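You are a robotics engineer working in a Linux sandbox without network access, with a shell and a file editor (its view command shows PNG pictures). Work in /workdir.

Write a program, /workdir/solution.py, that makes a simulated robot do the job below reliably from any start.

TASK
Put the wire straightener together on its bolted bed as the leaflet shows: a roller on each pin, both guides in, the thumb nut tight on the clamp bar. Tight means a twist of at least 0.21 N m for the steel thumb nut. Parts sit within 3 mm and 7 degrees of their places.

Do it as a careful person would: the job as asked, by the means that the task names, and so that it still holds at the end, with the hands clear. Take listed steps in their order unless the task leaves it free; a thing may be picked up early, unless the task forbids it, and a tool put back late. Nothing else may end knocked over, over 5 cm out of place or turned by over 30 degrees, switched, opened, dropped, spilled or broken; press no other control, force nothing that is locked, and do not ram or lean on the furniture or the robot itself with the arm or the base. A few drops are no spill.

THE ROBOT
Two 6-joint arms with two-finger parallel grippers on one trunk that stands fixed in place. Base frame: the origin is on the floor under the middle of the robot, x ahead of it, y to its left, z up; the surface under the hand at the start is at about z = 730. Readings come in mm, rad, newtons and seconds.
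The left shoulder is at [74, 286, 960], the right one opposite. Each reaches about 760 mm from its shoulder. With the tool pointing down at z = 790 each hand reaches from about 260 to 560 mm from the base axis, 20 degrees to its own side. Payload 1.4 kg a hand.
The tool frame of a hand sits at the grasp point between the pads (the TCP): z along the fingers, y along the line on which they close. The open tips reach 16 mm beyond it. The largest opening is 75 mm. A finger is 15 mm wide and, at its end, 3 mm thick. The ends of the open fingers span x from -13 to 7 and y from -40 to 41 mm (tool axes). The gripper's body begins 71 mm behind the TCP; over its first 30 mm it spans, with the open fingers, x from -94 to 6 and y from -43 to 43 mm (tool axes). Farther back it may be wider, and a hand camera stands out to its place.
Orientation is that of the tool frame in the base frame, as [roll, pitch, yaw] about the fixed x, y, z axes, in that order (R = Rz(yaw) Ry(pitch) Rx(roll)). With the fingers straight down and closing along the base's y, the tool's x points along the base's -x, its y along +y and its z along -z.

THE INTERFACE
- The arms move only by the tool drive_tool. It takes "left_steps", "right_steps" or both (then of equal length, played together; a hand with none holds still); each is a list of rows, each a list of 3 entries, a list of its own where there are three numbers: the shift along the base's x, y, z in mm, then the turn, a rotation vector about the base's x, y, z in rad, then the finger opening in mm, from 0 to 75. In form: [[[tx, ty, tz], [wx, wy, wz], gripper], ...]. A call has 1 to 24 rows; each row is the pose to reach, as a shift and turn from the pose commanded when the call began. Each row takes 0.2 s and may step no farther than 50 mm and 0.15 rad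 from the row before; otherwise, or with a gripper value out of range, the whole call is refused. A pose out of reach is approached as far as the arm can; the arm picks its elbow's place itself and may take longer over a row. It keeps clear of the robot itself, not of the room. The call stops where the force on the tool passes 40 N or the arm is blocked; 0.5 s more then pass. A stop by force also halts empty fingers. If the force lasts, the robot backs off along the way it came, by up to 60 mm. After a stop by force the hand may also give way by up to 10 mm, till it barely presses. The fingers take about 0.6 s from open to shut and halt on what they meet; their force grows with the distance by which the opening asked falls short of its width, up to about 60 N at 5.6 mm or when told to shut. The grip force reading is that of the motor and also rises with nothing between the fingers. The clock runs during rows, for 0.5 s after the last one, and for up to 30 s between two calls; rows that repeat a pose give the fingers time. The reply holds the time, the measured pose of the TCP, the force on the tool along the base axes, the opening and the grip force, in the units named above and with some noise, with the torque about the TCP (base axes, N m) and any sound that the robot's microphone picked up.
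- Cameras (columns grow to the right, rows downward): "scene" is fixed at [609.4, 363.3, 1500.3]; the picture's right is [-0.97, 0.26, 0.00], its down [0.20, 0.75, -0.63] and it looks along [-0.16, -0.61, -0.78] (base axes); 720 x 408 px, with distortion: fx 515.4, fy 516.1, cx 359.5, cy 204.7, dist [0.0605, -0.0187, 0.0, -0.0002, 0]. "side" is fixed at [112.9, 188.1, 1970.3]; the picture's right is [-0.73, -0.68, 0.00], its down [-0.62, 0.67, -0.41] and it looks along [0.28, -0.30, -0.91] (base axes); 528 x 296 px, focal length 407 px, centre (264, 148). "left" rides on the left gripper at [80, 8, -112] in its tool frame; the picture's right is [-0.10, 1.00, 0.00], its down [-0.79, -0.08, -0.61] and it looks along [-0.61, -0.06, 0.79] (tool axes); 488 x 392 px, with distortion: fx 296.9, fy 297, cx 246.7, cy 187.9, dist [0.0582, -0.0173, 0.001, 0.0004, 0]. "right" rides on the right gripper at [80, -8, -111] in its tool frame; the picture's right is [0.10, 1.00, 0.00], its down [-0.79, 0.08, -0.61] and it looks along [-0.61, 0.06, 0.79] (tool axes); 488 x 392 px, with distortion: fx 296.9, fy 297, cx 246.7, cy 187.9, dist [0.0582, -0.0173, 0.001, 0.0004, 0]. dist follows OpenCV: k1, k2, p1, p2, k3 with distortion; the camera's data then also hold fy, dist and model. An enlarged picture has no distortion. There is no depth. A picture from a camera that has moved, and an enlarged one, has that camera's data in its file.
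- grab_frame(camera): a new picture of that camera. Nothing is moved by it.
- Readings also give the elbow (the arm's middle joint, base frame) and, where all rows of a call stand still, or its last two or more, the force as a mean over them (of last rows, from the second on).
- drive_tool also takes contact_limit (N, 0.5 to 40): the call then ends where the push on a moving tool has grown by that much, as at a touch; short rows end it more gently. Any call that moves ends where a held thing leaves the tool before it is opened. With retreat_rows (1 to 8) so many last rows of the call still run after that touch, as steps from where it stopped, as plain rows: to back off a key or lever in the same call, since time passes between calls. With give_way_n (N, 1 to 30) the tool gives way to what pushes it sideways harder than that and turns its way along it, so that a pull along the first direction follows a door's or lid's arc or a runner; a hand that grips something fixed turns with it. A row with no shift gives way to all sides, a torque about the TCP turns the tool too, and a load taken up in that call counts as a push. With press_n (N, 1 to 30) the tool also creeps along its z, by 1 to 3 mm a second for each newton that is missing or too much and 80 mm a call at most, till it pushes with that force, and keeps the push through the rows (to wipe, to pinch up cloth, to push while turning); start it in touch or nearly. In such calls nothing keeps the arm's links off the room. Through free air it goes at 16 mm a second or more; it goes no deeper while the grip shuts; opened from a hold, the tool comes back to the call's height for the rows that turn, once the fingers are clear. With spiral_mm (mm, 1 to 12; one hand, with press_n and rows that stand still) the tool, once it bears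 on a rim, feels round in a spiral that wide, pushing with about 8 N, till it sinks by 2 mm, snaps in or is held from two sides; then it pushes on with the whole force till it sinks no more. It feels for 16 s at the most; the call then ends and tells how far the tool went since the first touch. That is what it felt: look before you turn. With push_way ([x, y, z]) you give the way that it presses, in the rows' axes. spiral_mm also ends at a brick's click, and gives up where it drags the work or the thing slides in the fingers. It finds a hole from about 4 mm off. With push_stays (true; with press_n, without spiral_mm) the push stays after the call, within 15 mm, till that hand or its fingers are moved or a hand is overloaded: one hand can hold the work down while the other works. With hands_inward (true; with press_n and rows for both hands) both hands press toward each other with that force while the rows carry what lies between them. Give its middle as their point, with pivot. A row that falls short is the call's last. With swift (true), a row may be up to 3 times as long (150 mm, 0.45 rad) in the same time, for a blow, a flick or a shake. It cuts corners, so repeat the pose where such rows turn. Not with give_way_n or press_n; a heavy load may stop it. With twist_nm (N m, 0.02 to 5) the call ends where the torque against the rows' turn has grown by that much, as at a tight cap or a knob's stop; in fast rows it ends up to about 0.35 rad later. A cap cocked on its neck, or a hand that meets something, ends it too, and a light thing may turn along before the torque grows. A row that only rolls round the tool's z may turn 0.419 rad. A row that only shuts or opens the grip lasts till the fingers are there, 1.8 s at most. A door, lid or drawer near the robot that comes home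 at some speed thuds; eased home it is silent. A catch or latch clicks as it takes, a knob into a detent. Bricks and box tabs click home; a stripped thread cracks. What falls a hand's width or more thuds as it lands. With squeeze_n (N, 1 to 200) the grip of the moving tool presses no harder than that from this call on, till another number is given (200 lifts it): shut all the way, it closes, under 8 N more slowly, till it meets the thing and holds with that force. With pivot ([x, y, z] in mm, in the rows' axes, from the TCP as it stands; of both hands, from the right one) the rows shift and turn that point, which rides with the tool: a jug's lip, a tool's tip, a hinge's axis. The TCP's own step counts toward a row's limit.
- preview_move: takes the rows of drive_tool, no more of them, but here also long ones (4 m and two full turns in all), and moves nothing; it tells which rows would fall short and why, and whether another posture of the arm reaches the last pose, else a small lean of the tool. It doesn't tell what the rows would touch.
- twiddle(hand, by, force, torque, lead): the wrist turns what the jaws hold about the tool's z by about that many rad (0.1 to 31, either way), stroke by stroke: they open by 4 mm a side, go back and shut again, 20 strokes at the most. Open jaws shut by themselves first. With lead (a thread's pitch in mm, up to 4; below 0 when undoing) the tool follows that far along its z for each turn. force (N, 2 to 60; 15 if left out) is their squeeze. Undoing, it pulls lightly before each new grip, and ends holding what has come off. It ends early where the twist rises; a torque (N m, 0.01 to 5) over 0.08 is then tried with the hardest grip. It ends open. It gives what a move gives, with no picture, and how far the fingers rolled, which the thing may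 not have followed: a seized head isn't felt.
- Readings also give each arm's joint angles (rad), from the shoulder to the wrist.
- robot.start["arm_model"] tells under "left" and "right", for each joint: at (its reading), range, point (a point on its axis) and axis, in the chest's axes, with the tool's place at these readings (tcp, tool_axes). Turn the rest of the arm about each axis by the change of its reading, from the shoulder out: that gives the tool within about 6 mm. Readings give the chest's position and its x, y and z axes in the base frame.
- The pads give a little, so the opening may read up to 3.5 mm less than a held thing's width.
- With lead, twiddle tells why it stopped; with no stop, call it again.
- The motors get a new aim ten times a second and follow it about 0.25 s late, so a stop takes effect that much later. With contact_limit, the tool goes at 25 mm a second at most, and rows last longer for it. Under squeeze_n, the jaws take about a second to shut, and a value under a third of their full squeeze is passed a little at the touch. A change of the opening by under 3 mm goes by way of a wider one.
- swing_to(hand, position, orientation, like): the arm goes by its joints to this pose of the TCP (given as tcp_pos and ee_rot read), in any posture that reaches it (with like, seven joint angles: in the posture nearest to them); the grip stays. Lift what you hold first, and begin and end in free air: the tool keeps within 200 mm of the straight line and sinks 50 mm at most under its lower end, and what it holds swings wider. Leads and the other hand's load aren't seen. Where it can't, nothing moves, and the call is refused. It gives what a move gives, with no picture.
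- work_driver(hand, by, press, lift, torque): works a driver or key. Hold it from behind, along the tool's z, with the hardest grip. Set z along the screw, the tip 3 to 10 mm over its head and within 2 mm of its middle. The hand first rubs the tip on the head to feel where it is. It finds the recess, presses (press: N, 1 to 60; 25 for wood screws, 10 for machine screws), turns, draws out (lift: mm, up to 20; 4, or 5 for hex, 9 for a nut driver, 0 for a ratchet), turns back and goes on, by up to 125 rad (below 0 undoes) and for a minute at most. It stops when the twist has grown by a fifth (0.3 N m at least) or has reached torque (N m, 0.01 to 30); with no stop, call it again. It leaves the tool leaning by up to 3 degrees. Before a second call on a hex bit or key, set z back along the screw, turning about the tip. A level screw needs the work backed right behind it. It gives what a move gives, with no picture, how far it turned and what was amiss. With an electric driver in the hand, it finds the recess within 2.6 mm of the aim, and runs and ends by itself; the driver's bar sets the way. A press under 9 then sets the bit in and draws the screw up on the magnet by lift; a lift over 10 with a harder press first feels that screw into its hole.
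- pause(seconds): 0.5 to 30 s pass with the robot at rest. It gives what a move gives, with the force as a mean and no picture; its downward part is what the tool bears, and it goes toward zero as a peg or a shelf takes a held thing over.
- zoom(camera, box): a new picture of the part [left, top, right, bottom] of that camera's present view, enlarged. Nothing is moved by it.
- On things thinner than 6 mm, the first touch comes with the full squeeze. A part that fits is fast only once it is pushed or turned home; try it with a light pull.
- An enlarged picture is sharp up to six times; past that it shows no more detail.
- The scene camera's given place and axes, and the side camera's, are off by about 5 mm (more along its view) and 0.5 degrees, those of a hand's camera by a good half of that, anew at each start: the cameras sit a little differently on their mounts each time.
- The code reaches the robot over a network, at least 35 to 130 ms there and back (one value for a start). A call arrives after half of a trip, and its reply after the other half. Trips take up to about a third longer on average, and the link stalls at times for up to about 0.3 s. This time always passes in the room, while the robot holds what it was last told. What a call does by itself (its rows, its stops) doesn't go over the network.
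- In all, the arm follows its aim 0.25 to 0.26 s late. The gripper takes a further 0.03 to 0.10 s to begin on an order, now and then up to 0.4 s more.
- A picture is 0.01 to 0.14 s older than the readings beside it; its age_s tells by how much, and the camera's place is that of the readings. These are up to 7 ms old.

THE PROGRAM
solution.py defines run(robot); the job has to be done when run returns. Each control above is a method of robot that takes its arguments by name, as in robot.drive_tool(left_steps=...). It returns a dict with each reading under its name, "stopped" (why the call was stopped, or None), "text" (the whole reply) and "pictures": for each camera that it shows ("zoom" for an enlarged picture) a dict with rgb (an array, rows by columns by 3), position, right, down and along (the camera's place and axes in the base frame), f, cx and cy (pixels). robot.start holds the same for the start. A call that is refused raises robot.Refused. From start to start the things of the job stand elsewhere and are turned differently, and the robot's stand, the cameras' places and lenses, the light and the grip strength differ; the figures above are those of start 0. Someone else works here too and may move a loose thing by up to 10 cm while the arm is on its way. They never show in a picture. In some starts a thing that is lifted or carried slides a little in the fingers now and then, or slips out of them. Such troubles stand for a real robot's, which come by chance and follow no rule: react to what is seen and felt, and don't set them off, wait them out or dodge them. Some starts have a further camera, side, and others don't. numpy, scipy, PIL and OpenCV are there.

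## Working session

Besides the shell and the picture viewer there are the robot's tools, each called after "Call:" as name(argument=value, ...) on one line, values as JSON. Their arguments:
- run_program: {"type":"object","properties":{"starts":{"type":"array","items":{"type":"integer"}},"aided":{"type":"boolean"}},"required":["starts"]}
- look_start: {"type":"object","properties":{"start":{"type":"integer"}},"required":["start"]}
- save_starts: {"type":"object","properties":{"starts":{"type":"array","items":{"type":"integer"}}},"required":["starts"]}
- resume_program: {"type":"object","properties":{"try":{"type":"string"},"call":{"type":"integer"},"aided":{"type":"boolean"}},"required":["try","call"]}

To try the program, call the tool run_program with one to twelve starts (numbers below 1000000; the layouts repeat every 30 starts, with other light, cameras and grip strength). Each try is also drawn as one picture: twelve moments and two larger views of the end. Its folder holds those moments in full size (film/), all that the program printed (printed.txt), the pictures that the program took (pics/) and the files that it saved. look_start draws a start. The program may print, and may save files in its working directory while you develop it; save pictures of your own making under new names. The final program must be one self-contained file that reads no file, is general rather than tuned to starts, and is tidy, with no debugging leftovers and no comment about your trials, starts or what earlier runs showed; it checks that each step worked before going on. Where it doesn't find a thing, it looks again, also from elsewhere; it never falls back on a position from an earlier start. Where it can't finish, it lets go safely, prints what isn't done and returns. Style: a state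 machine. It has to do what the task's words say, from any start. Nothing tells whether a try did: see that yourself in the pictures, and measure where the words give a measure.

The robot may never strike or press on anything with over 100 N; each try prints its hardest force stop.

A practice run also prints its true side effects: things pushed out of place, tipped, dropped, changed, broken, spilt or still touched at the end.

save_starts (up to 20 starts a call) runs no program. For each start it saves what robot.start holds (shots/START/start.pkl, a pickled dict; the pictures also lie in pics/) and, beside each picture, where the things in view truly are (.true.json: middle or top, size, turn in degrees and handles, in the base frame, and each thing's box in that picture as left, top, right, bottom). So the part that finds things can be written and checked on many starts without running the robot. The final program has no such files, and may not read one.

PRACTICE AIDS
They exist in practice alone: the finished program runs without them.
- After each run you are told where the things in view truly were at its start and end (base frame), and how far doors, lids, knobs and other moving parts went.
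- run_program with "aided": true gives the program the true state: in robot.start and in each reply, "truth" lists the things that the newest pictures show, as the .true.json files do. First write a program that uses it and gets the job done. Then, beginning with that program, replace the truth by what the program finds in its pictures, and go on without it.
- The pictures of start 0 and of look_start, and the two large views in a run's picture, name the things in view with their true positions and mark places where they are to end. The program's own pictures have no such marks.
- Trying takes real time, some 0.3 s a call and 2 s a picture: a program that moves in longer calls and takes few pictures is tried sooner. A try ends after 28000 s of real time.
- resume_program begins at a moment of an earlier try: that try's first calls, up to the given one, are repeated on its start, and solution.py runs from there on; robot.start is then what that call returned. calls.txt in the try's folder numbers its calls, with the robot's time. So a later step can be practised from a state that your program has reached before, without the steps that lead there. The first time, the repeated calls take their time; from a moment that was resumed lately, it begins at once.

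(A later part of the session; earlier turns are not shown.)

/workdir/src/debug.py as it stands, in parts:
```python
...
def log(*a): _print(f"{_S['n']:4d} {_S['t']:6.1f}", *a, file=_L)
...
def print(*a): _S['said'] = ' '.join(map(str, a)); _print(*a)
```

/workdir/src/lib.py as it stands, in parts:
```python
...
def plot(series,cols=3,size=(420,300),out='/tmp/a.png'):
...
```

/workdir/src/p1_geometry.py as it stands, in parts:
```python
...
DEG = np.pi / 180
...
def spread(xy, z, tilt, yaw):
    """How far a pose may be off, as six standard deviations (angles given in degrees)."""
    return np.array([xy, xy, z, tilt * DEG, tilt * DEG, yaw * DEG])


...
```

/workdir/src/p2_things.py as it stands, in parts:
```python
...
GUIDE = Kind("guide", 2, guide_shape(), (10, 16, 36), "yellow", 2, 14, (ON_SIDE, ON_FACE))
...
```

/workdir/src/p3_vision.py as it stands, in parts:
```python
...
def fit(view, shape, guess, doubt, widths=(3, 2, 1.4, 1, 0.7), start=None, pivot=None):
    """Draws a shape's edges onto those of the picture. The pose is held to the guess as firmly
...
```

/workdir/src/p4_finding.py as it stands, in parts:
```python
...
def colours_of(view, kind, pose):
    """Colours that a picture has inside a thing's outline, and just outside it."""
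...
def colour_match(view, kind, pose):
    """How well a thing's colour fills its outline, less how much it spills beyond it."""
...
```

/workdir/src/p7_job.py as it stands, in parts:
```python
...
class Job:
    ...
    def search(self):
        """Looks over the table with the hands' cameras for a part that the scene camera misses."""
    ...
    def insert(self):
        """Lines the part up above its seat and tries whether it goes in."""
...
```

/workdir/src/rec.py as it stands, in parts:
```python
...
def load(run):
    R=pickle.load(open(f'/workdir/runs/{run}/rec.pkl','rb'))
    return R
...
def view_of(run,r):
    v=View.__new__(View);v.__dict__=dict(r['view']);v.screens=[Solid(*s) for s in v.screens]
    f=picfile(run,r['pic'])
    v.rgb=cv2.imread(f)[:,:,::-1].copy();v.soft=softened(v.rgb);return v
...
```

```bash
cd /workdir; awk '$1>=195 && $1<=310' runs/020_start5/log.txt | grep -vE "camera|glide|travel|loose" | cut -c1-200 | head -90
```

```text
 195  370.7   fingers 41 -> 40.9 0.0 N, hand moved [0.1 -0.4 -0.4 | -0.0 -0.1 -0.4]
 198  375.4   fit NUT pic 199 sup 0.71 shown 1.00 [0.0 -1.0 0.0 | -0.5 0.2 0.0] sd [0.1 0.2 0.1 | 0.1 0.1 1.0]
 199  376.9   fingers 0 -> 28.9 51.4 N, hand moved [0.7 0.5 0.8 | 0.2 -0.3 -0.1]
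 200  382.0   NUT 50..-50 z 47.8 Mz 0.14 [-0.7 1.5 -0.4 | -0.4 0.0 1.2] gap 28.9 truth [45.9 -2.  47. ] yaw -47 tilt 0
 201  383.1   fingers 41 -> 41.0 0.0 N, hand moved [-1.0 -0.9 -0.5 | 0.1 0.2 -0.8]
 203  389.1   fingers 0 -> 28.9 50.9 N, hand moved [0.7 -0.5 -0.4 | 0.1 -0.2 0.2]
 204  394.0   NUT 50..-50 z 47.4 Mz 0.11 [-0.9 0.9 0.1 | -0.6 0.7 1.1] gap 28.9 truth [45.9 -2.  47. ] yaw -143 tilt 0
 205  395.2   fingers 41 -> 40.8 0.1 N, hand moved [-3.1 -1.5 -4.3 | -0.1 0.6 -0.5]
 207  401.1   fingers 0 -> 28.1 51.1 N, hand moved [0.8 0.0 0.5 | 0.3 -0.3 0.7]
 208  406.1   NUT 50..-50 z 47.1 Mz 0.13 [-0.8 1.2 -0.3 | -0.3 0.6 1.6] gap 28.1 truth [45.9 -2.  47. ] yaw 119 tilt 0
 209  407.3   fingers 41 -> 41.5 0.1 N, hand moved [-1.2 -0.3 -0.5 | 0.3 0.3 -0.8]
 212  412.1   fit NUT pic 213 sup 0.72 shown 1.00 [-0.1 -0.5 -0.1 | -0.1 0.3 0.0] sd [0.1 0.2 0.0 | 0.1 0.1 1.0]
 213  413.5   fingers 0 -> 28.4 50.8 N, hand moved [3.1 0.2 2.4 | -0.1 -0.7 0.0]
 214  418.4   NUT 50..-50 z 46.7 Mz 0.13 [-2.4 1.7 -3.2 | -0.1 1.7 1.3] gap 28.3 truth [45.9 -2.  46. ] yaw 22 tilt 0
 215  419.6   fingers 41 -> 41.1 0.0 N, hand moved [-0.5 -1.6 -0.1 | -0.7 -0.5 -0.8]
 218  424.4   fit NUT pic 219 sup 0.71 shown 1.00 [-0.1 -1.4 0.1 | -0.5 0.2 0.0] sd [0.1 0.2 0.1 | 0.1 0.1 1.0]
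 219  425.8   fingers 0 -> 28.6 50.7 N, hand moved [-0.4 0.4 1.0 | 0.1 0.4 -0.1]
 220  427.7   NUT 50..25 z 46.4 Mz 0.06 [1.3 1.7 4.2 | 0.3 -0.4 1.6] gap 28.6 truth [45.9 -2.  46. ] yaw -0 tilt 0
 221  429.7   NUT 25..0 z 46.4 Mz 0.06 [1.3 1.3 4.0 | -0.3 -0.1 1.1] gap 28.6 truth [45.9 -2.  46. ] yaw -26 tilt 0
 222  431.7   NUT 0..-25 z 46.3 Mz 0.08 [1.2 0.7 3.4 | -0.6 0.1 0.3] gap 28.6 truth [45.9 -2.  46. ] yaw -51 tilt 0
 223  433.6   NUT -25..-50 z 46.2 Mz 0.08 [1.0 -0.3 4.1 | -1.2 0.3 0.9] gap 28.6 truth [45.9 -2.  46. ] yaw -75 tilt 0
 224  434.8   fingers 41 -> 40.7 0.1 N, hand moved [-4.2 -2.0 -7.0 | -0.1 0.7 -0.8]
 227  439.5   fit NUT pic 228 sup 0.70 shown 1.00 [-0.0 -1.0 0.1 | -0.3 -0.0 -0.0] sd [0.1 0.2 0.1 | 0.1 0.1 1.0]
 228  440.9   fingers 0 -> 28.9 51.6 N, hand moved [1.4 0.5 0.8 | 0.2 -0.4 -0.0]
 229  442.9   NUT 50..25 z 46.2 Mz 0.10 [-0.3 0.6 -1.3 | -0.2 -0.1 1.0] gap 28.9 truth [45.9 -2.  46. ] yaw -98 tilt 0
 230  444.9   NUT 25..0 z 46.1 Mz 0.06 [-0.3 0.8 -1.0 | -0.3 0.2 0.8] gap 28.9 truth [45.9 -2.  46. ] yaw -123 tilt 0
 231  446.8   NUT 0..-25 z 46.0 Mz 0.10 [-1.1 1.0 -1.8 | -0.3 0.8 0.9] gap 28.9 truth [45.9 -2.  46. ] yaw -148 tilt 0
 232  448.8   NUT -25..-50 z 45.9 Mz 0.13 [-1.6 1.8 -1.7 | 0.0 1.2 1.4] gap 28.9 truth [45.9 -2.  46. ] yaw -173 tilt 0
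 233  450.0   fingers 41 -> 40.9 0.0 N, hand moved [-1.1 -1.9 -1.4 | -0.3 -0.1 -0.9]
 236  455.0   fit NUT pic 237 sup 0.70 shown 1.00 [1.4 -0.2 1.8 | 0.0 -0.4 0.0] sd [0.1 0.2 0.1 | 0.1 0.1 1.0]
 237  456.4   fingers 0 -> 28.2 51.1 N, hand moved [2.3 -0.1 0.8 | -0.2 -0.3 -0.1]
 238  461.4   NUT 50..-50 z 47.6 Mz 0.38 [1.0 1.8 -3.1 | 0.2 0.4 1.3] gap 28.2 truth [45.9 -2.  45. ] yaw 111 tilt 0
 239  462.5   fingers 41 -> 41.6 0.1 N, hand moved [-1.0 0.6 3.7 | 0.3 -0.2 -0.9]
 241  468.4   fingers 0 -> 28.7 51.1 N, hand moved [0.7 -0.3 0.3 | 0.1 -0.1 0.2]
 242  472.6   STOPPED stopped in row 18 (right hand): the held thing left the tool; the commanded pose is now the measured one
 242  472.6   SETBACK Setback in TIGHTEN: stopped in row 18 (right hand): the held thing left the tool; the commanded pose is now the measured one truth [45.9 -2.  45. ] yaw 102 tilt 0
 242  472.6   PLAN thumb nut right cost 0.0 width 30 pick (32.7 -2.8 60.9 yaw -153 lean 45.0) place (32.7 -2.8 59.2 yaw -153 lean 45.0) seat
 242  472.6 RECOVER cpu 21
 243  474.2   fingers 6.0 -> 6.0 0.1 N, hand moved [1.1 2.2 1.3 | 0.1 -0.2 0.6]
 245  476.3 SURVEY cpu 21
 252  481.5 CHOOSE cpu 27
 252  481.5 TIGHTEN cpu 27
 258  496.8   fit NUT pic 259 sup 0.73 shown 1.00 [0.2 -0.4 -1.8 | 0.0 -0.2 0.0] sd [0.1 0.2 0.1 | 0.1 0.1 1.0]
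 259  498.2   fingers 0 -> 28.6 51.1 N, hand moved [1.6 -0.0 1.1 | -0.0 -0.4 -0.2]
 260  500.2   NUT 50..25 z 45.4 Mz 0.71 [1.8 1.5 -0.8 | -0.3 -2.4 3.0] gap 28.0 truth [45.9 -2.  45. ] yaw 102 tilt 0
 261  502.2   NUT 25..0 z 45.3 Mz 0.39 [-1.8 -0.2 -0.6 | 0.1 -0.4 2.0] gap 28.1 truth [45.9 -2.  45. ] yaw 102 tilt 0
 262  504.1   NUT 0..-25 z 45.3 Mz 0.60 [-7.1 -0.1 -1.8 | -0.3 1.8 3.3] gap 28.6 truth [45.9 -2.  45. ] yaw 101 tilt 0
 263  506.1   NUT -25..-50 z 45.2 Mz 0.61 [-1.6 1.7 -1.1 | 0.6 1.2 3.2] gap 29.0 truth [45.9 -2.  45. ] yaw 101 tilt 0
 264  507.3   fingers 41 -> 41.1 0.0 N, hand moved [1.5 0.6 0.8 | 1.5 -1.4 -2.9]
 267  512.0   fit NUT pic 268 sup 0.70 shown 1.00 [0.2 -0.3 0.3 | -0.2 -0.2 0.0] sd [0.1 0.2 0.1 | 0.1 0.1 1.0]
 268  513.4   fingers 0 -> 28.7 51.0 N, hand moved [-0.6 0.5 0.6 | 0.0 0.5 0.2]
 269  515.6   NUT 50..25 z 45.3 Mz 0.59 [3.8 5.5 5.4 | 0.7 -2.4 3.2] gap 27.8 truth [45.9 -2.  45. ] yaw 101 tilt 0
 270  517.5   STOPPED stopped in row 7 (right hand): the held thing left the tool; the commanded pose is now the measured one
 270  517.5   SETBACK Setback in TIGHTEN: stopped in row 7 (right hand): the held thing left the tool; the commanded pose is now the measured one truth [45.9 -2.  45. ] yaw 101 tilt 0
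 270  517.5   PLAN thumb nut right cost 0.0 width 30 pick (32.7 -2.8 58.9 yaw -153 lean 45.0) place (32.7 -2.8 59.2 yaw -153 lean 45.0) seat
 270  517.5 RECOVER cpu 28
 271  518.6   fingers 6.2 -> 5.7 0.0 N, hand moved [-0.3 1.4 0.3 | -0.1 -0.2 0.8]
 273  520.8 SURVEY cpu 28
 280  525.7 CHOOSE cpu 35
 280  525.7 TIGHTEN cpu 35
 286  540.7   fit NUT pic 287 sup 0.71 shown 1.00 [0.3 -0.4 0.2 | -0.2 -0.2 0.0] sd [0.1 0.2 0.1 | 0.1 0.1 1.0]
 287  542.1   fingers 0 -> 28.4 50.9 N, hand moved [0.0 1.5 1.0 | 0.6 -0.2 -0.0]
 288  544.0   NUT 50..25 z 45.4 Mz 0.58 [4.5 4.7 3.7 | 0.6 -2.9 3.2] gap 27.9 truth [45.9 -2.  45. ] yaw 100 tilt 0
 289  546.0   NUT 25..0 z 45.4 Mz 0.54 [8.8 5.7 6.2 | 0.9 -3.4 3.2] gap 27.0 truth [45.9 -2.  45. ] yaw 100 tilt 0
 290  547.4   STOPPED stopped in row 4 (right hand): the held thing left the tool; the commanded pose is now the measured one
 290  547.4   SETBACK Setback in TIGHTEN: stopped in row 4 (right hand): the held thing left the tool; the commanded pose is now the measured one truth [45.9 -2.  45. ] yaw 100 tilt 0
 290  547.4   PLAN thumb nut right cost 0.0 width 30 pick (32.7 -2.8 59.0 yaw -153 lean 45.0) place (32.7 -2.8 59.2 yaw -153 lean 45.0) seat
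 290  547.4 RECOVER cpu 35
 291  548.5   fingers 6.1 -> 6.2 0.0 N, hand moved [-1.0 3.2 0.4 | -0.1 -0.0 2.2]
 293  550.7 SURVEY cpu 35
 300  555.9 CHOOSE cpu 42
 300  555.9 TIGHTEN cpu 42
 306  571.2   fit NUT pic 307 sup 0.69 shown 1.00 [0.2 -0.4 0.1 | -0.1 -0.1 0.0] sd [0.0 0.2 0.1 | 0.1 0.1 1.0]
 307  572.6   fingers 0 -> 0.1 29.3 N, hand moved [-0.0 2.1 3.4 | 0.7 0.2 0.0]
 307  572.6   SETBACK Setback in TIGHTEN: the fingers missed the thumb nut truth [45.9 -2.  45. ] yaw 100 tilt 0
 307  572.6   PLAN thumb nut right cost 0.0 width 30 pick (32.7 -2.8 59.1 yaw -153 lean 45.0) place (32.7 -2.8 59.2 yaw -153 lean 45.0) seat
 307  572.6 RECOVER cpu 42
 308  573.8   fingers 6.1 -> 6.2 0.1 N, hand moved [2.9 0.4 2.7 | 0.3 -0.7 -0.1]
 310  576.3 SURVEY cpu 42
```

```bash
cd /workdir; awk '$1>=1745 && $1<=1786' runs/020_start2/log.txt | grep -vE "camera" | cut -c1-420
```

```text
1745 2501.8   glide r (-22.3 -99.3 69.2 yaw 178 lean 10.5) miss [1.4 0.5 -1.2 | 0.1 -0.1 0.0] F [ 1.6  0.6 -1.1] gap 16.0
1746 2503.2   glide r (-22.3 -99.3 87.1 yaw 178 lean 10.5) miss [-1.0 -0.4 -0.9 | 0.0 0.1 -0.1] F [ 0.1 -0.6 -2.4] gap 16.0
1746 2503.2 CHECK cpu 294
1748 2503.2   SEAT guide pic 1749 sup 0.78 shown 0.65 [0.0 0.1 0.3 | -0.1 0.0 -1.9] ev 15 True truth [-20.7 -92.   28. ] yaw -92 tilt 0
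1748 2503.2 CHOOSE cpu 294
1748 2503.2   PLAN guide right cost 3.5 width 16 pick (-242.8 -246.7 38.8 yaw -99 lean 35.0) place (-21.5 94.6 50.9 yaw -90 lean 35.1) seat
1748 2503.2 APPROACH cpu 294
1749 2508.8   travel r (-248.3 -278.5 87.1 yaw -99 lean 35.0) miss [2.7 -1.1 2.4 | 0.2 0.1 -0.0] F [ 2.6 -0.7 -0.1] gap 24.1
1750 2508.8   locate guide pic 1751 score 0.72 [-3.0 -3.4 -1.4 | 0.1 0.3 7.3] (-245.0 -245.8 16.5 yaw -92 lean 0.3)
1750 2508.8    truth [-243.  -235.6   18. ] yaw -95 tilt 0
1750 2508.8 GRASP cpu 295
1751 2511.1   glide r (-245.1 -250.3 57.5 yaw -92 lean 35.3) miss [-0.2 1.1 0.8 | 0.1 -0.1 -0.1] F [-0.1 -0.1  0.5] gap 24.1
1752 2511.1   locate guide pic 1753 score 0.72 [-0.2 0.8 -0.0 | -0.0 0.3 -0.5] (-245.2 -245.0 16.5 yaw 87 lean 0.6)
1753 2512.5   glide r (-245.2 -249.5 53.5 yaw -93 lean 35.3) miss [1.3 0.2 1.4 | 0.1 -0.1 0.2] F [-1.9  0.   0.3] gap 24.1
1754 2514.4   glide r (-245.2 -249.5 37.4 yaw -93 lean 35.2) miss [-1.4 0.5 0.7 | 0.1 0.1 0.2] F [ 0.5 -0.6  0.4] gap 24.1
1755 2515.6   glide r (-245.2 -249.5 37.4 yaw -93 lean 35.2) miss [1.6 0.1 0.1 | 0.1 -0.0 0.1] F [-0.7  0.7  0.6] gap 24.1
1756 2516.9   fingers 0 -> 15.0 58.6 N, hand moved [0.2 -0.0 -0.0 | -0.1 -0.1 -0.1]
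1757 2519.1   STOPPED stopped in row 6 (right hand): the held thing left the tool; the commanded pose is now the measured one
1757 2519.1   SETBACK Setback in GRASP: stopped in row 6 (right hand): the held thing left the tool; the commanded pose is now the measured one truth [-206.  -236.7    8. ] yaw -87 tilt 90
1757 2519.1 RECOVER cpu 295
1758 2520.3   fingers 6.0 -> 6.1 0.1 N, hand moved [1.2 -0.1 -0.1 | -0.0 -0.3 -0.0]
1759 2521.3   glide r (-243.5 -251.5 114.7 yaw -93 lean 35.2) miss [4.2 -0.9 -1.2 | -0.1 -0.6 -0.1] F [ 0.1  1.2 -0.5] gap 6.1
1760 2522.6   glide r (-243.5 -251.5 114.7 yaw -93 lean 35.2) miss [-0.3 -0.3 -0.3 | 0.0 0.0 0.1] F [ 2.3 -0.5 -0.4] gap 6.1
1760 2522.6 SURVEY cpu 295
1761 2527.8   travel r (-245.1 -272.6 290.0 yaw 180 lean 0.0) miss [1.3 -1.1 1.0 | -0.9 0.5 0.5] F [-1.7  0.5 -1.5] gap 74.9
1769 2527.8   loose rac -56,-166 0.78; ree -131,314 0.72; gui~ -205,-243 0.70;
1769 2527.8 CHOOSE cpu 344
1769 2527.8   PLAN guide right cost 8.2 width 10 pick (-192.5 -242.2 19.9 yaw -177 lean 30.0) place (-33.6 99.0 43.0 yaw -180 lean 60.0) seat
1769 2527.8 APPROACH cpu 344
1770 2563.3   travel r (-154.4 -240.4 86.1 yaw -177 lean 30.0) miss [0.8 -0.1 0.3 | 0.1 -0.0 -0.2] F [-2.9  0.5  1.4] gap 18.2
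1771 2563.3   locate guide pic 1772 score 0.26 [-4.0 -2.5 0.5 | -0.1 0.2 -179.8] (-209.5 -245.4 8.3 yaw 93 lean 90.0)
1771 2563.3   SETBACK Setback in APPROACH: the guide is not where it was truth [-206.  -236.7    8. ] yaw -87 tilt 90
1771 2563.3    truth [-206.  -236.7    8. ] yaw -87 tilt 90
1771 2563.3 RECOVER cpu 345
1772 2564.8   fingers 17.72177799173997 -> 18.2 0.1 N, hand moved [0.2 0.1 0.2 | -0.0 0.0 -0.1]
1773 2565.9   glide r (-153.5 -240.5 96.3 yaw -177 lean 30.0) miss [0.5 -0.2 -1.3 | 0.0 -0.3 0.1] F [ 0.3  0.  -1.8] gap 18.2
1774 2567.1   glide r (-153.5 -240.5 96.3 yaw -177 lean 30.0) miss [0.9 -0.0 1.2 | -0.0 0.2 0.1] F [-0.7  0.5  0.8] gap 18.2
1774 2567.1 SURVEY cpu 345
1775 2570.2   travel r (-245.1 -272.6 290.0 yaw 180 lean 0.0) miss [-1.9 0.8 -4.0 | -0.2 0.8 -0.3] F [2.  0.7 0.1] gap 75.2
1783 2570.2   loose rac -56,-166 0.78; ree -131,314 0.71; gui~ -205,-243 0.71;
1783 2570.2 CHOOSE cpu 394
1783 2570.2   PLAN guide right cost 8.2 width 10 pick (-192.5 -242.2 19.9 yaw -177 lean 30.0) place (-33.6 99.0 43.0 yaw -180 lean 60.0) seat
1783 2570.2 APPROACH cpu 394
1784 2606.0   travel r (-154.4 -240.4 86.1 yaw -177 lean 30.0) miss [5.2 0.4 3.0 | 0.5 -0.9 -0.1] F [-3.4 -0.5  0.8] gap 17.6
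1785 2606.0   locate guide pic 1786 score 0.25 [-4.2 -2.9 1.7 | 0.0 0.2 -179.7] (-209.7 -245.8 9.6 yaw 93 lean 90.0)
1785 2606.0   SETBACK Setback in APPROACH: the guide is not where it was truth [-206.  -236.7    8. ] yaw -87 tilt 90
1785 2606.0    truth [-206.  -236.7    8. ] yaw -87 tilt 90
1785 2606.0 RECOVER cpu 394
1786 2607.6   fingers 17.72149626075864 -> 17.6 0.0 N, hand moved [-0.0 0.2 0.3 | 0.1 0.1 -0.0]
```

```bash
cd /workdir; python3 src/rec.py 020_start2 1772,1751,1786 1.1 3; cat > /tmp/g.py <<'E'
import sys;sys.path.insert(0,'/workdir/src')
from rec import *
R=load('020_start2')
r=[r for r in R if r['pic']==1772][-1];v=view_of('020_start2',r)
f=fit(v,GUIDE.shape,r['pose'],spread(1,1,1,1));print(f.support,f.shown,colour_match(v,GUIDE,f.pose),v.table,[np.median(c,0) for c in colours_of(v,GUIDE,f.pose)])
E
python3 /tmp/g.py; awk '$1>=1325 && $1<=1334' runs/020_start5/log.txt | cut -c1-200
```

```text
0.7862225936558342 1.0 0.09893482438196609 [137. 138. 129.] [array([255., 255., 255.]), array([143., 143., 133.])]
1325 1895.0   fingers 37.72623556396195 -> 37.4 0.1 N, hand moved [-0.5 -0.6 -1.5 | -0.1 0.1 -0.0]
1326 1896.2   glide r (-8.1 -28.3 73.3 yaw -154 lean 25.4) miss [-0.3 0.3 -0.7 | 0.1 -0.2 -0.0] F [-1.  -0.2 -1.6] gap 37.4
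1327 1897.6   glide r (-8.1 -28.3 87.7 yaw -154 lean 25.4) miss [0.1 0.6 -0.2 | 0.1 -0.3 0.1] F [ 1.5  0.4 -0.8] gap 37.4
1327 1897.6 CHECK cpu 142
1328 1897.6   camera pic 1329 wide False sup 0.65 shown 0.53 [-0.0 0.1 -1.5 | -0.0 -0.1 0.0] sd [0.4 0.5 0.5 | 0.1 0.1 0.1]
1329 1897.6   SEAT roller pic 1330 sup 0.68 shown 0.58 [0.0 1.2 -1.6 | 0.0 -0.0 -0.0] ev 15 True truth [  0.8 -27.8  33. ] yaw 71 tilt 0
1329 1897.6 CHOOSE cpu 143
1329 1897.6   PLAN roller right cost 1.0 width 32 pick (-147.6 -382.5 19.5 yaw 180 lean 25.0) place (-38.9 -0.9 61.0 yaw -160 lean 24.9) seat
1329 1897.6 APPROACH cpu 143
1330 1903.0   travel r (-179.3 -382.5 87.4 yaw 180 lean 25.0) miss [0.8 -2.9 1.2 | -0.1 0.5 -0.3] F [ 2.2  0.4 -0.3] gap 40.2
1331 1903.0   locate roller pic 1332 score 0.60 [4.6 -0.7 -2.4 | 0.0 0.1 0.1] (-140.4 -383.2 3.1 yaw -0 lean 0.0)
1331 1903.0    truth [-137.7 -382.3    7. ] yaw -54 tilt 0
1331 1903.0 GRASP cpu 143
1332 1905.4   glide r (-143.0 -383.2 33.5 yaw -180 lean 24.9) miss [1.9 -0.9 1.0 | -0.2 -0.4 0.3] F [-2.7 -0.1  1.3] gap 40.2
1333 1905.4   locate roller pic 1334 score 0.13 [-4.3 -2.1 -2.5 | 0.0 0.0 -0.0] (-144.7 -385.3 0.6 yaw -0 lean 0.0)
1333 1905.4   SETBACK Setback in GRASP: the roller is not where it was truth [-107.4 -325.4    7. ] yaw -61 tilt 0
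1333 1905.4 RECOVER cpu 144
1334 1906.5   fingers 39.73938150731931 -> 40.2 0.0 N, hand moved [0.5 -0.0 0.6 | 0.1 -0.0 -0.1]
```

View /tmp/a.png

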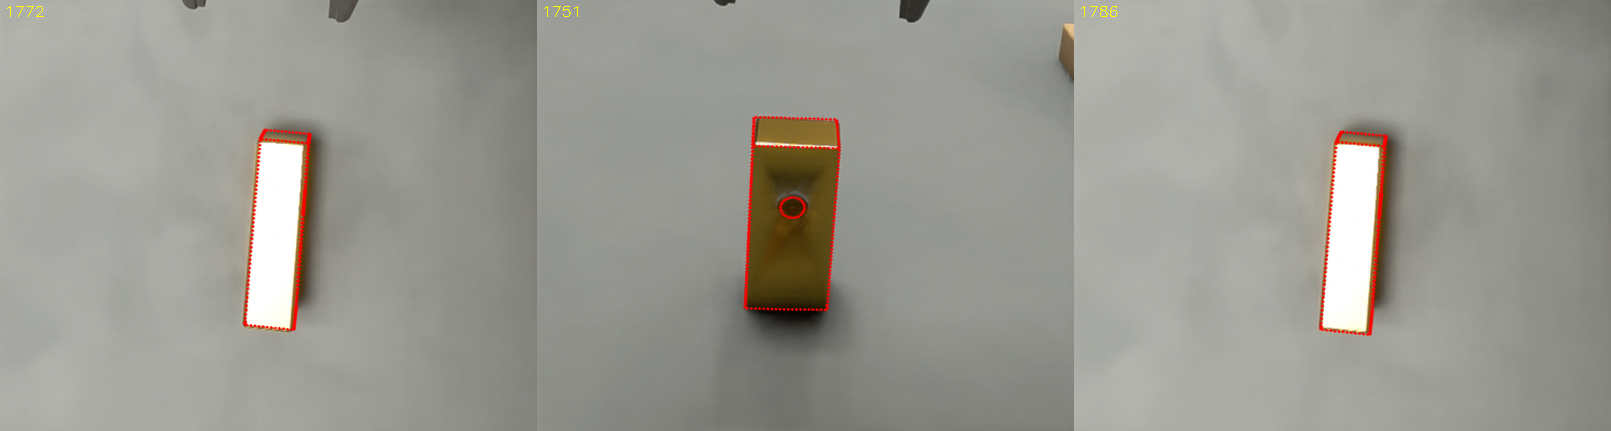

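```bash
cd /workdir; cat > dev/pecks.py <<'E'
import sys,re,glob;sys.path.insert(0,'/workdir/src')
from lib import *
rows=collections.defaultdict(list)
for f in sorted(sum([glob.glob(f'/workdir/runs/{p}_start*/log.txt') for p in sys.argv[1].split(',')],[])):
    yaw=0;L=open(f).read().split('\n')
    for i,l in enumerate(L):
        m=re.search(r'glide . \(\S+ \S+ \S+ yaw (\S+) lean',l)
        if m: yaw=float(m[1])
        m=re.search(r'DEPTH (\w+) try (\d+) aim \[(.*?)\] seen (\S+) \[(.*?)\] kin (\S+)',l)
        if m and float(m[4])<15:
            xy=np.array(m[5].split(),float);a=(yaw-180)*DEG
            loc=np.array([[np.cos(a),np.sin(a)],[-np.sin(a),np.cos(a)]])@xy
            rows[m[1]].append((int(m[2]),float(m[4]),*(xy if m[1]=='block' else loc),float(m[6])))
S=[]
for k,r in rows.items():
    r=np.array(r);ok=r[:,1]>2.5
    print(k,'pecks',len(r),'in',ok.sum(),'first-try',(ok&(r[:,0]==0)).sum(),'/',(r[:,0]==0).sum(),'max try',r[:,0].max(),'in xy',r[ok,2:4].mean(0),r[ok,2:4].std(0),'depth in',np.sort(r[ok,1])[:6],'miss depth',np.quantile(r[~ok,1],[0,.1,.5,.9,1]) if (~ok).any() else '')
    S.append((k,[(r[~ok,2],r[~ok,3]),(r[ok,2],r[ok,3])]))
plot(S)
E
python3 dev/pecks.py 019,020
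```

```text
block pecks 18 in 8 first-try 4 / 10 max try 4.0 in xy [0.06 0.56] [0.34 0.68] depth in [2.6 3.7 4.2 5.1 5.5 5.8] miss depth [-0.1 -0.1  0.1  0.2  0.2]
bar pecks 8 in 6 first-try 4 / 6 max try 1.0 in xy [0.2  0.08] [0.5  0.53] depth in [4.8 6.2 6.2 6.8 7.  8.9] miss depth [-0.1  -0.08  0.    0.08  0.1 ]
nut pecks 6 in 6 first-try 6 / 6 max try 0.0 in xy [-0.29 -0.  ] [0.34 0.15] depth in [6.3 6.5 6.6 6.8 7.  7. ] miss depth 
pin pecks 54 in 32 first-try 21 / 35 max try 3.0 in xy [ 0.52 -0.05] [0.7  0.36] depth in [3.8 4.1 4.2 4.7 4.8 5. ] miss depth [-10.2   -3.99  -0.1    0.89   2.5 ]
roller pecks 608 in 17 first-try 14 / 69 max try 11.0 in xy [1.45 0.19] [0.97 0.56] depth in [2.6 3.6 3.7 3.9 4.9 5.4] miss depth [-4.9 -3.3  1.8  2.3  2.5]
guide pecks 6 in 5 first-try 4 / 5 max try 1.0 in xy [0.6  0.17] [0.16 0.16] depth in [6.1 6.4 6.9 7.2 7.3] miss depth [0.1 0.1 0.1 0.1 0.1]
```

View /tmp/a.png

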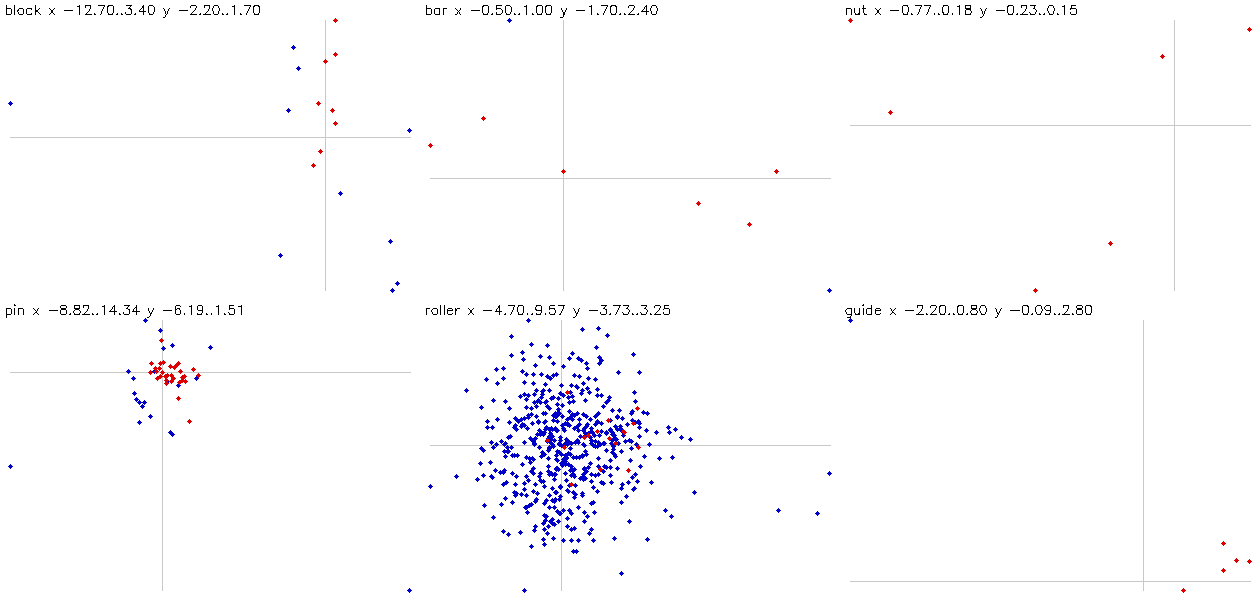

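```bash
cd /workdir; for s in 0 2 5; do echo == $s; grep -E "DEPTH roller|SEAT roller|SEAT pin" runs/020_start$s/log.txt | awk '{ if ($3=="SEAT") print; else { s=$0; sub(/.*seen /,"",s); split(s,a,/[][]/); split(a[2],b," "); if (a[1]+0>2.55 || a[1]+0<0.8 || b[1]*b[1]+b[2]*b[2]>4.5 && b[1]>1.6) print }}' | sed -E 's/ +/ /g' | cut -c1-130 | head -48; done
```

```text
== 0
 266 505.7 SEAT pin pic 267 sup 0.59 shown 0.66 [1.5 0.5 -0.5 | 0.0 0.0 0.0] ev 8 True truth [-5.5 21.8 31. ] yaw -78 tilt 0
 290 538.6 SEAT pin pic 291 sup 0.57 shown 0.69 [0.7 0.2 0.2 | 0.0 0.0 0.0] ev 6 True truth [ -5.3 -30.2 31. ] yaw -72 tilt 0
 323 580.2 SEAT pin pic 324 sup 0.52 shown 0.70 [-0.3 -0.1 0.5 | 0.0 0.1 0.0] ev 5 True truth [-36.4 -4.3 31. ] yaw -72 tilt 0
 372 639.2 SEAT pin pic 373 sup 0.48 shown 0.69 [0.2 0.5 0.1 | 0.0 0.1 0.0] ev 4 True truth [-36.2 -56.3 31. ] yaw -69 tilt 0
 397 670.2 SEAT pin pic 398 sup 0.54 shown 0.67 [0.1 0.0 -0.0 | 0.0 -0.0 -0.0] ev 7 True truth [-36.7 47.7 31. ] yaw -64 tilt 0
 502 795.6 DEPTH roller try 11 aim [-0.2 -1.1] seen 2.0 [2.6 0.5] kin 3.3 truth [-6.5 19.8 59. ] yaw 175 tilt 2
 528 837.2 DEPTH roller try 0 aim [0. 0.] seen 2.0 [3.8 2. ] kin 3.5 truth [-5.5 21.8 58. ] yaw 165 tilt 2
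 544 854.7 DEPTH roller try 2 aim [-1. -1.] seen 1.9 [3.5 2.1] kin 3.2 truth [-5.5 21.8 59. ] yaw 164 tilt 2
 592 907.4 DEPTH roller try 8 aim [-0.6 -2.1] seen 2.1 [4.1 2.1] kin 3.5 truth [-4.5 21.8 58. ] yaw 164 tilt 2
 653 986.4 DEPTH roller try 1 aim [-1.1 -0.2] seen 2.4 [2.1 2.2] kin 3.4 truth [-6.5 21.8 59. ] yaw 164 tilt 2
 760 1115.7 DEPTH roller try 0 aim [0. 0.] seen 1.9 [2.4 2.1] kin 4.3 truth [-6.5 21.8 59. ] yaw 154 tilt 2
 875 1255.5 DEPTH roller try 0 aim [0. 0.] seen 4.9 [1.9 1.8] kin 6.4 truth [-6.5 21.8 56. ] yaw 166 tilt 2
 881 1261.2 SEAT roller pic 882 sup 0.73 shown 0.57 [1.5 0.9 -1.4 | 0.0 -0.0 0.0] ev 16 True truth [-4.5 21.8 33. ] yaw 168 tilt 0
 899 1289.2 DEPTH roller try 0 aim [0. 0.] seen 2.4 [2.3 0.9] kin 4.4 truth [ -6.3 -31.2 59. ] yaw -61 tilt 2
 913 1303.8 SEAT roller pic 914 sup 0.20 shown 0.83 [-2.1 -2.4 0.1 | 0.0 -0.0 -0.0] ev -8 False truth [-14.3 -38.2 41. ] yaw -49 t
 916 1307.1 SEAT roller pic 917 sup 0.12 shown 0.81 [0.6 -0.7 0.9 | 0.0 0.0 -0.0] ev -13 False truth [-14.3 -38.2 41. ] yaw -49 ti
 919 1311.4 SEAT roller pic 920 sup 0.14 shown 0.61 [-2.4 1.2 -1.2 | -0.0 0.0 -0.0] ev -8 False truth [-14.3 -38.2 41. ] yaw -49 t
 947 1366.4 DEPTH roller try 0 aim [0. 0.] seen -2.7 [ 0.3 -0.1] kin -0.2 truth [ -7.3 -32.2 64. ] yaw 167 tilt 1
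 955 1374.7 DEPTH roller try 1 aim [-0.7 0. ] seen -2.8 [2.3 1.6] kin 0.0 truth [ -6.3 -30.2 64. ] yaw 166 tilt 1
 963 1383.3 DEPTH roller try 2 aim [-1.7 -0.8] seen -3.0 [-1. -0.4] kin 0.1 truth [ -9.3 -32.2 64. ] yaw 166 tilt 2
 971 1392.2 DEPTH roller try 3 aim [-0.9 0.2] seen -2.7 [-0.5 0.2] kin -0.5 truth [ -8.3 -32.2 64. ] yaw 166 tilt 0
 983 1403.8 DEPTH roller try 0 aim [0. 0.] seen -2.9 [0.9 0.6] kin -1.0 truth [ -7.3 -31.2 64. ] yaw 165 tilt 1
 991 1412.1 DEPTH roller try 1 aim [-0.7 -0.5] seen -3.3 [0.7 0.4] kin -0.4 truth [ -7.3 -31.2 64. ] yaw 165 tilt 2
 999 1420.8 DEPTH roller try 2 aim [-1.4 -0.9] seen -3.1 [-1.2 -0.6] kin -0.8 truth [ -9.3 -32.2 64. ] yaw 165 tilt 1
1007 1429.4 DEPTH roller try 3 aim [-0.6 -1. ] seen -2.8 [ 0.2 -0.4] kin -0.0 truth [ -8.3 -32.2 64. ] yaw 165 tilt 0
1015 1437.5 DEPTH roller try 4 aim [-1.4 0.5] seen -3.0 [-0.4 1.2] kin 0.6 truth [ -8.3 -31.2 64. ] yaw 165 tilt 1
1023 1446.1 DEPTH roller try 5 aim [-0.3 -2.1] seen -3.3 [ 0.3 -2.8] kin -0.0 truth [ -8.3 -35.2 64. ] yaw 165 tilt 1
1031 1455.1 DEPTH roller try 6 aim [ 0. -1.] seen -3.6 [4.3 0.3] kin -1.4 truth [ -4.3 -32.2 64. ] yaw 165 tilt 2
1039 1463.5 DEPTH roller try 7 aim [-1. -1.6] seen -3.4 [ 0.2 -1.6] kin -0.1 truth [ -8.3 -33.2 64. ] yaw 165 tilt 1
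1047 1472.3 DEPTH roller try 8 aim [-3. 0.4] seen -3.2 [-3. 0.6] kin -0.6 truth [-11.3 -31.2 64. ] yaw 165 tilt 1
1055 1480.7 DEPTH roller try 9 aim [ 1. -0.8] seen -3.3 [2.8 0.5] kin 0.1 truth [ -5.3 -32.2 64. ] yaw 165 tilt 1
1067 1493.2 DEPTH roller try 0 aim [0. 0.] seen -4.1 [8.2 4.4] kin -1.7 truth [ 0.7 -28.1 65. ] yaw 175 tilt 1
1075 1501.6 DEPTH roller try 1 aim [-1. -1.] seen -4.8 [7.8 5.6] kin -2.1 truth [ -0.3 -27.1 65. ] yaw 175 tilt 3
1083 1510.4 DEPTH roller try 2 aim [-2. -2.] seen -4.3 [3.9 1.1] kin -1.7 truth [ -4.3 -31.2 65. ] yaw 175 tilt 3
1091 1519.2 DEPTH roller try 3 aim [-3. -2.6] seen -4.9 [7. 3.7] kin -2.5 truth [ -1.3 -29.2 65. ] yaw 175 tilt 3
1099 1528.2 DEPTH roller try 4 aim [-4. -3.6] seen -3.7 [ 0.6 -2.2] kin -1.4 truth [ -7.3 -35.2 64. ] yaw 175 tilt 2
1107 1537.0 DEPTH roller try 5 aim [-4.3 -2.6] seen -4.1 [1.1 0.2] kin -1.7 truth [ -7.3 -32.2 64. ] yaw 175 tilt 2
1115 1545.8 DEPTH roller try 6 aim [-5.4 -2.7] seen -4.0 [0.6 1.2] kin -1.9 truth [ -7.3 -31.2 64. ] yaw 175 tilt 2
1123 1554.6 DEPTH roller try 7 aim [-5.9 -3.5] seen -3.8 [-0.4 -0.1] kin -1.5 truth [ -9.3 -33.2 64. ] yaw 175 tilt 2
1131 1563.3 DEPTH roller try 8 aim [-6.2 -3.6] seen -4.0 [ 0.6 -0.2] kin -1.3 truth [ -8.3 -33.2 64. ] yaw 175 tilt 2
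1139 1572.1 DEPTH roller try 9 aim [-7.4 -3.4] seen -3.8 [-1.8 0.6] kin -1.8 truth [-10.3 -32.2 64. ] yaw 175 tilt 2
1147 1581.0 DEPTH roller try 10 aim [-6.8 -4.6] seen -3.9 [-2. -1.5] kin -1.5 truth [-10.3 -34.2 64. ] yaw 175 tilt 2
1155 1589.9 DEPTH roller try 11 aim [-5.8 -4.1] seen -3.8 [-1.5 -1.4] kin -1.5 truth [-10.3 -34.2 64. ] yaw 175 tilt 2
1182 1632.5 DEPTH roller try 0 aim [0. 0.] seen -3.2 [0.5 0.5] kin -0.2 truth [ -7.3 -31.2 64. ] yaw 164 tilt 2
1190 1641.0 DEPTH roller try 1 aim [-0.7 -0.5] seen -3.0 [ 0.5 -0.1] kin -0.9 truth [ -7.3 -31.2 64. ] yaw 164 tilt 2
1198 1649.5 DEPTH roller try 2 aim [-1.5 -0.6] seen -3.1 [-0.9 0. ] kin -0.3 truth [ -8.3 -31.2 64. ] yaw 164 tilt 2
1206 1658.1 DEPTH roller try 3 aim [-0.7 -1.7] seen -2.8 [ 0.1 -0.2] kin -0.6 truth [ -8.3 -32.2 64. ] yaw 164 tilt 1
1214 1666.2 DEPTH roller try 4 aim [-1. -2.5] seen -3.0 [-0.9 -2.9] kin -0.1 truth [ -9.3 -34.2 64. ] yaw 164 tilt 2
== 2
 311 598.6 SEAT pin pic 312 sup 0.65 shown 0.68 [1.1 0.6 -0.7 | 0.0 0.1 0.0] ev 8 True truth [-6.5 32. 31. ] yaw -70 tilt 0
 351 650.3 SEAT pin pic 352 sup 0.66 shown 0.68 [0.9 0.5 -0.4 | -0.0 -0.0 0.0] ev 8 True truth [ -6.6 -19. 31. ] yaw -76 tilt 0
 384 695.8 SEAT pin pic 385 sup 0.61 shown 0.68 [0.3 0.3 -0.1 | -0.0 0.0 0.0] ev 7 True truth [-35.6 7. 31. ] yaw -80 tilt 0
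 408 728.6 SEAT pin pic 409 sup 0.53 shown 0.68 [-0.1 0.2 0.1 | -0.0 0.0 0.0] ev 6 True truth [-36.7 -45. 31. ] yaw -70 tilt 0
 432 759.2 SEAT pin pic 433 sup 0.63 shown 0.69 [-0.6 -0.2 0.3 | 0.1 0.0 -0.0] ev 7 True truth [-36.5 59. 31. ] yaw -61 tilt 0
 565 930.4 DEPTH roller try 0 aim [0. 0.] seen 2.3 [1.7 2.3] kin 3.8 truth [-6.5 33. 59. ] yaw -64 tilt 2
 613 984.0 DEPTH roller try 6 aim [-0.3 -1.2] seen 1.9 [ 2.6 -0.2] kin 3.6 truth [-6.5 30. 59. ] yaw -64 tilt 2
 732 1157.2 DEPTH roller try 4 aim [-2.1 -0.2] seen 1.8 [2. 1.] kin 3.3 truth [-6.5 32. 59. ] yaw -87 tilt 2
 814 1262.0 DEPTH roller try 0 aim [0. 0.] seen 2.4 [2.7 1.6] kin 3.6 truth [-5.5 33. 59. ] yaw -76 tilt 2
 902 1360.8 DEPTH roller try 11 aim [ 1.3 -2.2] seen 1.8 [ 3.5 -1.8] kin 3.1 truth [-3.5 30. 59. ] yaw -76 tilt 2
1009 1500.2 DEPTH roller try 10 aim [ 0.2 -2.4] seen 1.5 [ 2.6 -0.5] kin 3.9 truth [-6.5 31. 59. ] yaw -13 tilt 2
1017 1509.3 DEPTH roller try 11 aim [-2.7 -0.4] seen 1.8 [1.8 1.4] kin 3.5 truth [-7.5 33. 59. ] yaw -13 tilt 2
1064 1608.8 DEPTH roller try 0 aim [0. 0.] seen 5.5 [ 0.7 -0.8] kin 7.2 truth [-6.5 31. 55. ] yaw -83 tilt 1
1070 1614.7 SEAT roller pic 1071 sup 0.71 shown 0.63 [-0.1 -0.1 -1.3 | 0.0 -0.0 -0.0] ev 20 True truth [-5.5 33. 33. ] yaw -83 til
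1087 1644.2 DEPTH roller try 0 aim [0. 0.] seen 2.0 [2.8 0.3] kin 3.7 truth [ -6.6 -21. 59. ] yaw 14 tilt 2
1218 1809.1 DEPTH roller try 2 aim [-1.4 -1. ] seen 8.7 [0.6 0.6] kin 8.2 truth [ -7.6 -21. 52. ] yaw 15 tilt 2
1224 1815.0 SEAT roller pic 1225 sup 0.73 shown 0.63 [0.2 0.6 -1.2 | -0.0 0.0 0.0] ev 21 True truth [ -6.6 -20. 33. ] yaw 15 tilt 
1377 2042.3 DEPTH roller try 0 aim [0. 0.] seen 6.2 [1.1 1.4] kin 7.5 truth [-36.6 7. 55. ] yaw -5 tilt 2
1383 2048.0 SEAT roller pic 1384 sup 0.64 shown 0.69 [0.0 -0.0 -0.8 | -0.0 -0.0 0.0] ev 17 True truth [-35.6 7. 33. ] yaw -5 tilt 
1464 2147.4 DEPTH roller try 8 aim [-0.9 1.4] seen 6.7 [-0.7 1.2] kin 6.7 truth [-37.7 -45. 53. ] yaw 150 tilt 3
1470 2153.2 SEAT roller pic 1471 sup 0.68 shown 0.90 [-0.8 -0.0 0.0 | -0.1 0.0 -0.0] ev 25 True truth [-36.7 -45. 33. ] yaw 150 ti
1602 2320.7 DEPTH roller try 0 aim [0. 0.] seen 2.1 [1.7 2. ] kin 4.4 truth [-36.5 59. 59. ] yaw 15 tilt 2
1719 2466.3 DEPTH roller try 0 aim [0. 0.] seen 6.7 [ 0.1 -0. ] kin 8.4 truth [-36.5 58. 54. ] yaw 6 tilt 1
1725 2472.1 SEAT roller pic 1726 sup 0.68 shown 0.64 [-0.5 -0.4 -1.4 | 0.0 -0.0 0.0] ev 18 True truth [-35.5 59. 33. ] yaw 6 tilt 
== 5
 612 1059.6 SEAT pin pic 613 sup 0.60 shown 0.66 [1.4 0.5 -0.1 | 0.0 0.0 -0.0] ev 7 True truth [ 2. 24.2 31. ] yaw -33 tilt 0
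 636 1090.0 SEAT pin pic 637 sup 0.64 shown 0.70 [-0.0 -0.2 1.3 | 0.0 -0.0 0.0] ev 9 True truth [ 1.8 -28.8 31. ] yaw -42 tilt 0
 660 1119.7 SEAT pin pic 661 sup 0.54 shown 0.69 [-0.2 0.0 0.5 | 0.1 0.0 -0.0] ev 6 True truth [-29.1 -1.7 31. ] yaw -38 tilt 0
 684 1149.5 SEAT pin pic 685 sup 0.51 shown 0.69 [0.5 0.2 0.0 | 0.0 0.0 -0.0] ev 5 True truth [-29.3 -53.7 31. ] yaw -26 tilt 0
 708 1178.9 SEAT pin pic 709 sup 0.50 shown 0.66 [-0.3 -0.0 0.0 | 0.0 0.0 -0.0] ev 4 True truth [-28.9 50.3 31. ] yaw -13 tilt 0
 726 1201.5 DEPTH roller try 0 aim [0. 0.] seen 7.1 [0.7 0.7] kin 7.0 truth [ 0. 23.2 54. ] yaw -122 tilt 1
 732 1206.9 SEAT roller pic 733 sup 0.64 shown 0.52 [3.7 2.3 -4.4 | -0.1 0.1 0.0] ev 14 False truth [ 1. 23.2 33. ] yaw -122 tilt 
 735 1209.7 SEAT roller pic 736 sup 0.72 shown 0.55 [0.9 -0.7 -2.0 | -0.0 -0.1 -0.0] ev 15 True truth [ 1. 23.2 33. ] yaw -122 til
 867 1365.0 DEPTH roller try 0 aim [0. 0.] seen 2.0 [2. 1.7] kin 4.2 truth [ -0.2 -28.8 59. ] yaw 72 tilt 2
 875 1373.6 DEPTH roller try 1 aim [-1. -0.8] seen 1.8 [2.8 1. ] kin 3.1 truth [ 0.8 -28.8 59. ] yaw 71 tilt 2
 981 1496.3 DEPTH roller try 0 aim [0. 0.] seen 2.1 [3.3 2. ] kin 4.7 truth [ 0.8 -28.8 59. ] yaw 70 tilt 2
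 989 1504.6 DEPTH roller try 1 aim [-1. -1.] seen 2.1 [2.8 0.1] kin 4.1 truth [ 0.8 -30.8 59. ] yaw 70 tilt 2
1013 1529.6 DEPTH roller try 4 aim [-1.5 -0.6] seen 2.0 [2. 1.1] kin 3.1 truth [ -0.2 -29.8 59. ] yaw 70 tilt 2
1095 1627.3 DEPTH roller try 0 aim [0. 0.] seen 1.8 [2.1 1.7] kin 4.4 truth [ 0.8 -28.8 59. ] yaw 70 tilt 2
1111 1644.2 DEPTH roller try 2 aim [-2.1 -1. ] seen 1.8 [1.7 1.3] kin 3.2 truth [ -0.2 -28.8 59. ] yaw 69 tilt 2
1209 1759.2 DEPTH roller try 0 aim [0. 0.] seen 2.1 [2.9 1.8] kin 3.9 truth [ 0.8 -28.8 59. ] yaw 70 tilt 2
1323 1892.0 DEPTH roller try 0 aim [0. 0.] seen 5.7 [1. 0.9] kin 6.6 truth [ 0.8 -28.8 55. ] yaw 68 tilt 2
1329 1897.6 SEAT roller pic 1330 sup 0.68 shown 0.58 [0.0 1.2 -1.6 | 0.0 -0.0 -0.0] ev 15 True truth [ 0.8 -27.8 33. ] yaw 71 tilt
1361 1945.0 DEPTH roller try 0 aim [0. 0.] seen 2.2 [2.5 0.9] kin 4.5 truth [-30.1 -2.7 59. ] yaw -39 tilt 1
1369 1953.5 DEPTH roller try 1 aim [-1. -0.5] seen 2.1 [2.4 1.5] kin 3.7 truth [-30.1 -1.7 59. ] yaw -39 tilt 2
1476 2077.7 DEPTH roller try 0 aim [0. 0.] seen 2.0 [3.4 1.8] kin 4.2 truth [-28.1 -1.7 58. ] yaw -38 tilt 2
1524 2128.6 DEPTH roller try 6 aim [-1.1 -0. ] seen 1.9 [1.8 1.2] kin 3.1 truth [-30.1 -1.7 59. ] yaw -38 tilt 2
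1598 2216.7 DEPTH roller try 1 aim [-0.9 -0.3] seen 2.0 [1.9 1.1] kin 3.8 truth [-30.1 -2.7 59. ] yaw -39 tilt 2
1705 2341.0 DEPTH roller try 0 aim [0. 0.] seen 2.2 [2.3 1. ] kin 4.4 truth [-30.1 -2.7 59. ] yaw -30 tilt 1
1884 2544.4 DEPTH roller try 8 aim [-0.5 -2.5] seen 1.6 [ 2.6 -1.6] kin 3.7 truth [-29.1 -4.7 59. ] yaw -30 tilt 2
1934 2608.5 DEPTH roller try 0 aim [0. 0.] seen 2.1 [2.3 1. ] kin 3.7 truth [-29.1 -1.7 59. ] yaw -30 tilt 2
2006 2687.2 DEPTH roller try 9 aim [ 0.1 -1.7] seen 1.9 [3.4 0.9] kin 3.2 truth [-28.1 -1.7 59. ] yaw -30 tilt 2
2022 2704.3 DEPTH roller try 11 aim [ 0.2 -3. ] seen 1.9 [ 1.9 -1.9] kin 3.4 truth [-30.1 -4.7 59. ] yaw -30 tilt 2
2056 2751.8 DEPTH roller try 1 aim [-0.4 -0.9] seen 1.9 [3.3 0.5] kin 4.0 truth [-29.1 -2.7 59. ] yaw -33 tilt 2
2120 2820.4 DEPTH roller try 9 aim [-0.6 0.7] seen 2.1 [1.9 1.5] kin 3.1 truth [-30.1 -1.7 59. ] yaw -33 tilt 2
2226 2946.9 DEPTH roller try 8 aim [ 0.4 -1.7] seen 1.8 [ 2.4 -0.2] kin 4.2 truth [-28.1 -2.7 59. ] yaw -47 tilt 2
```

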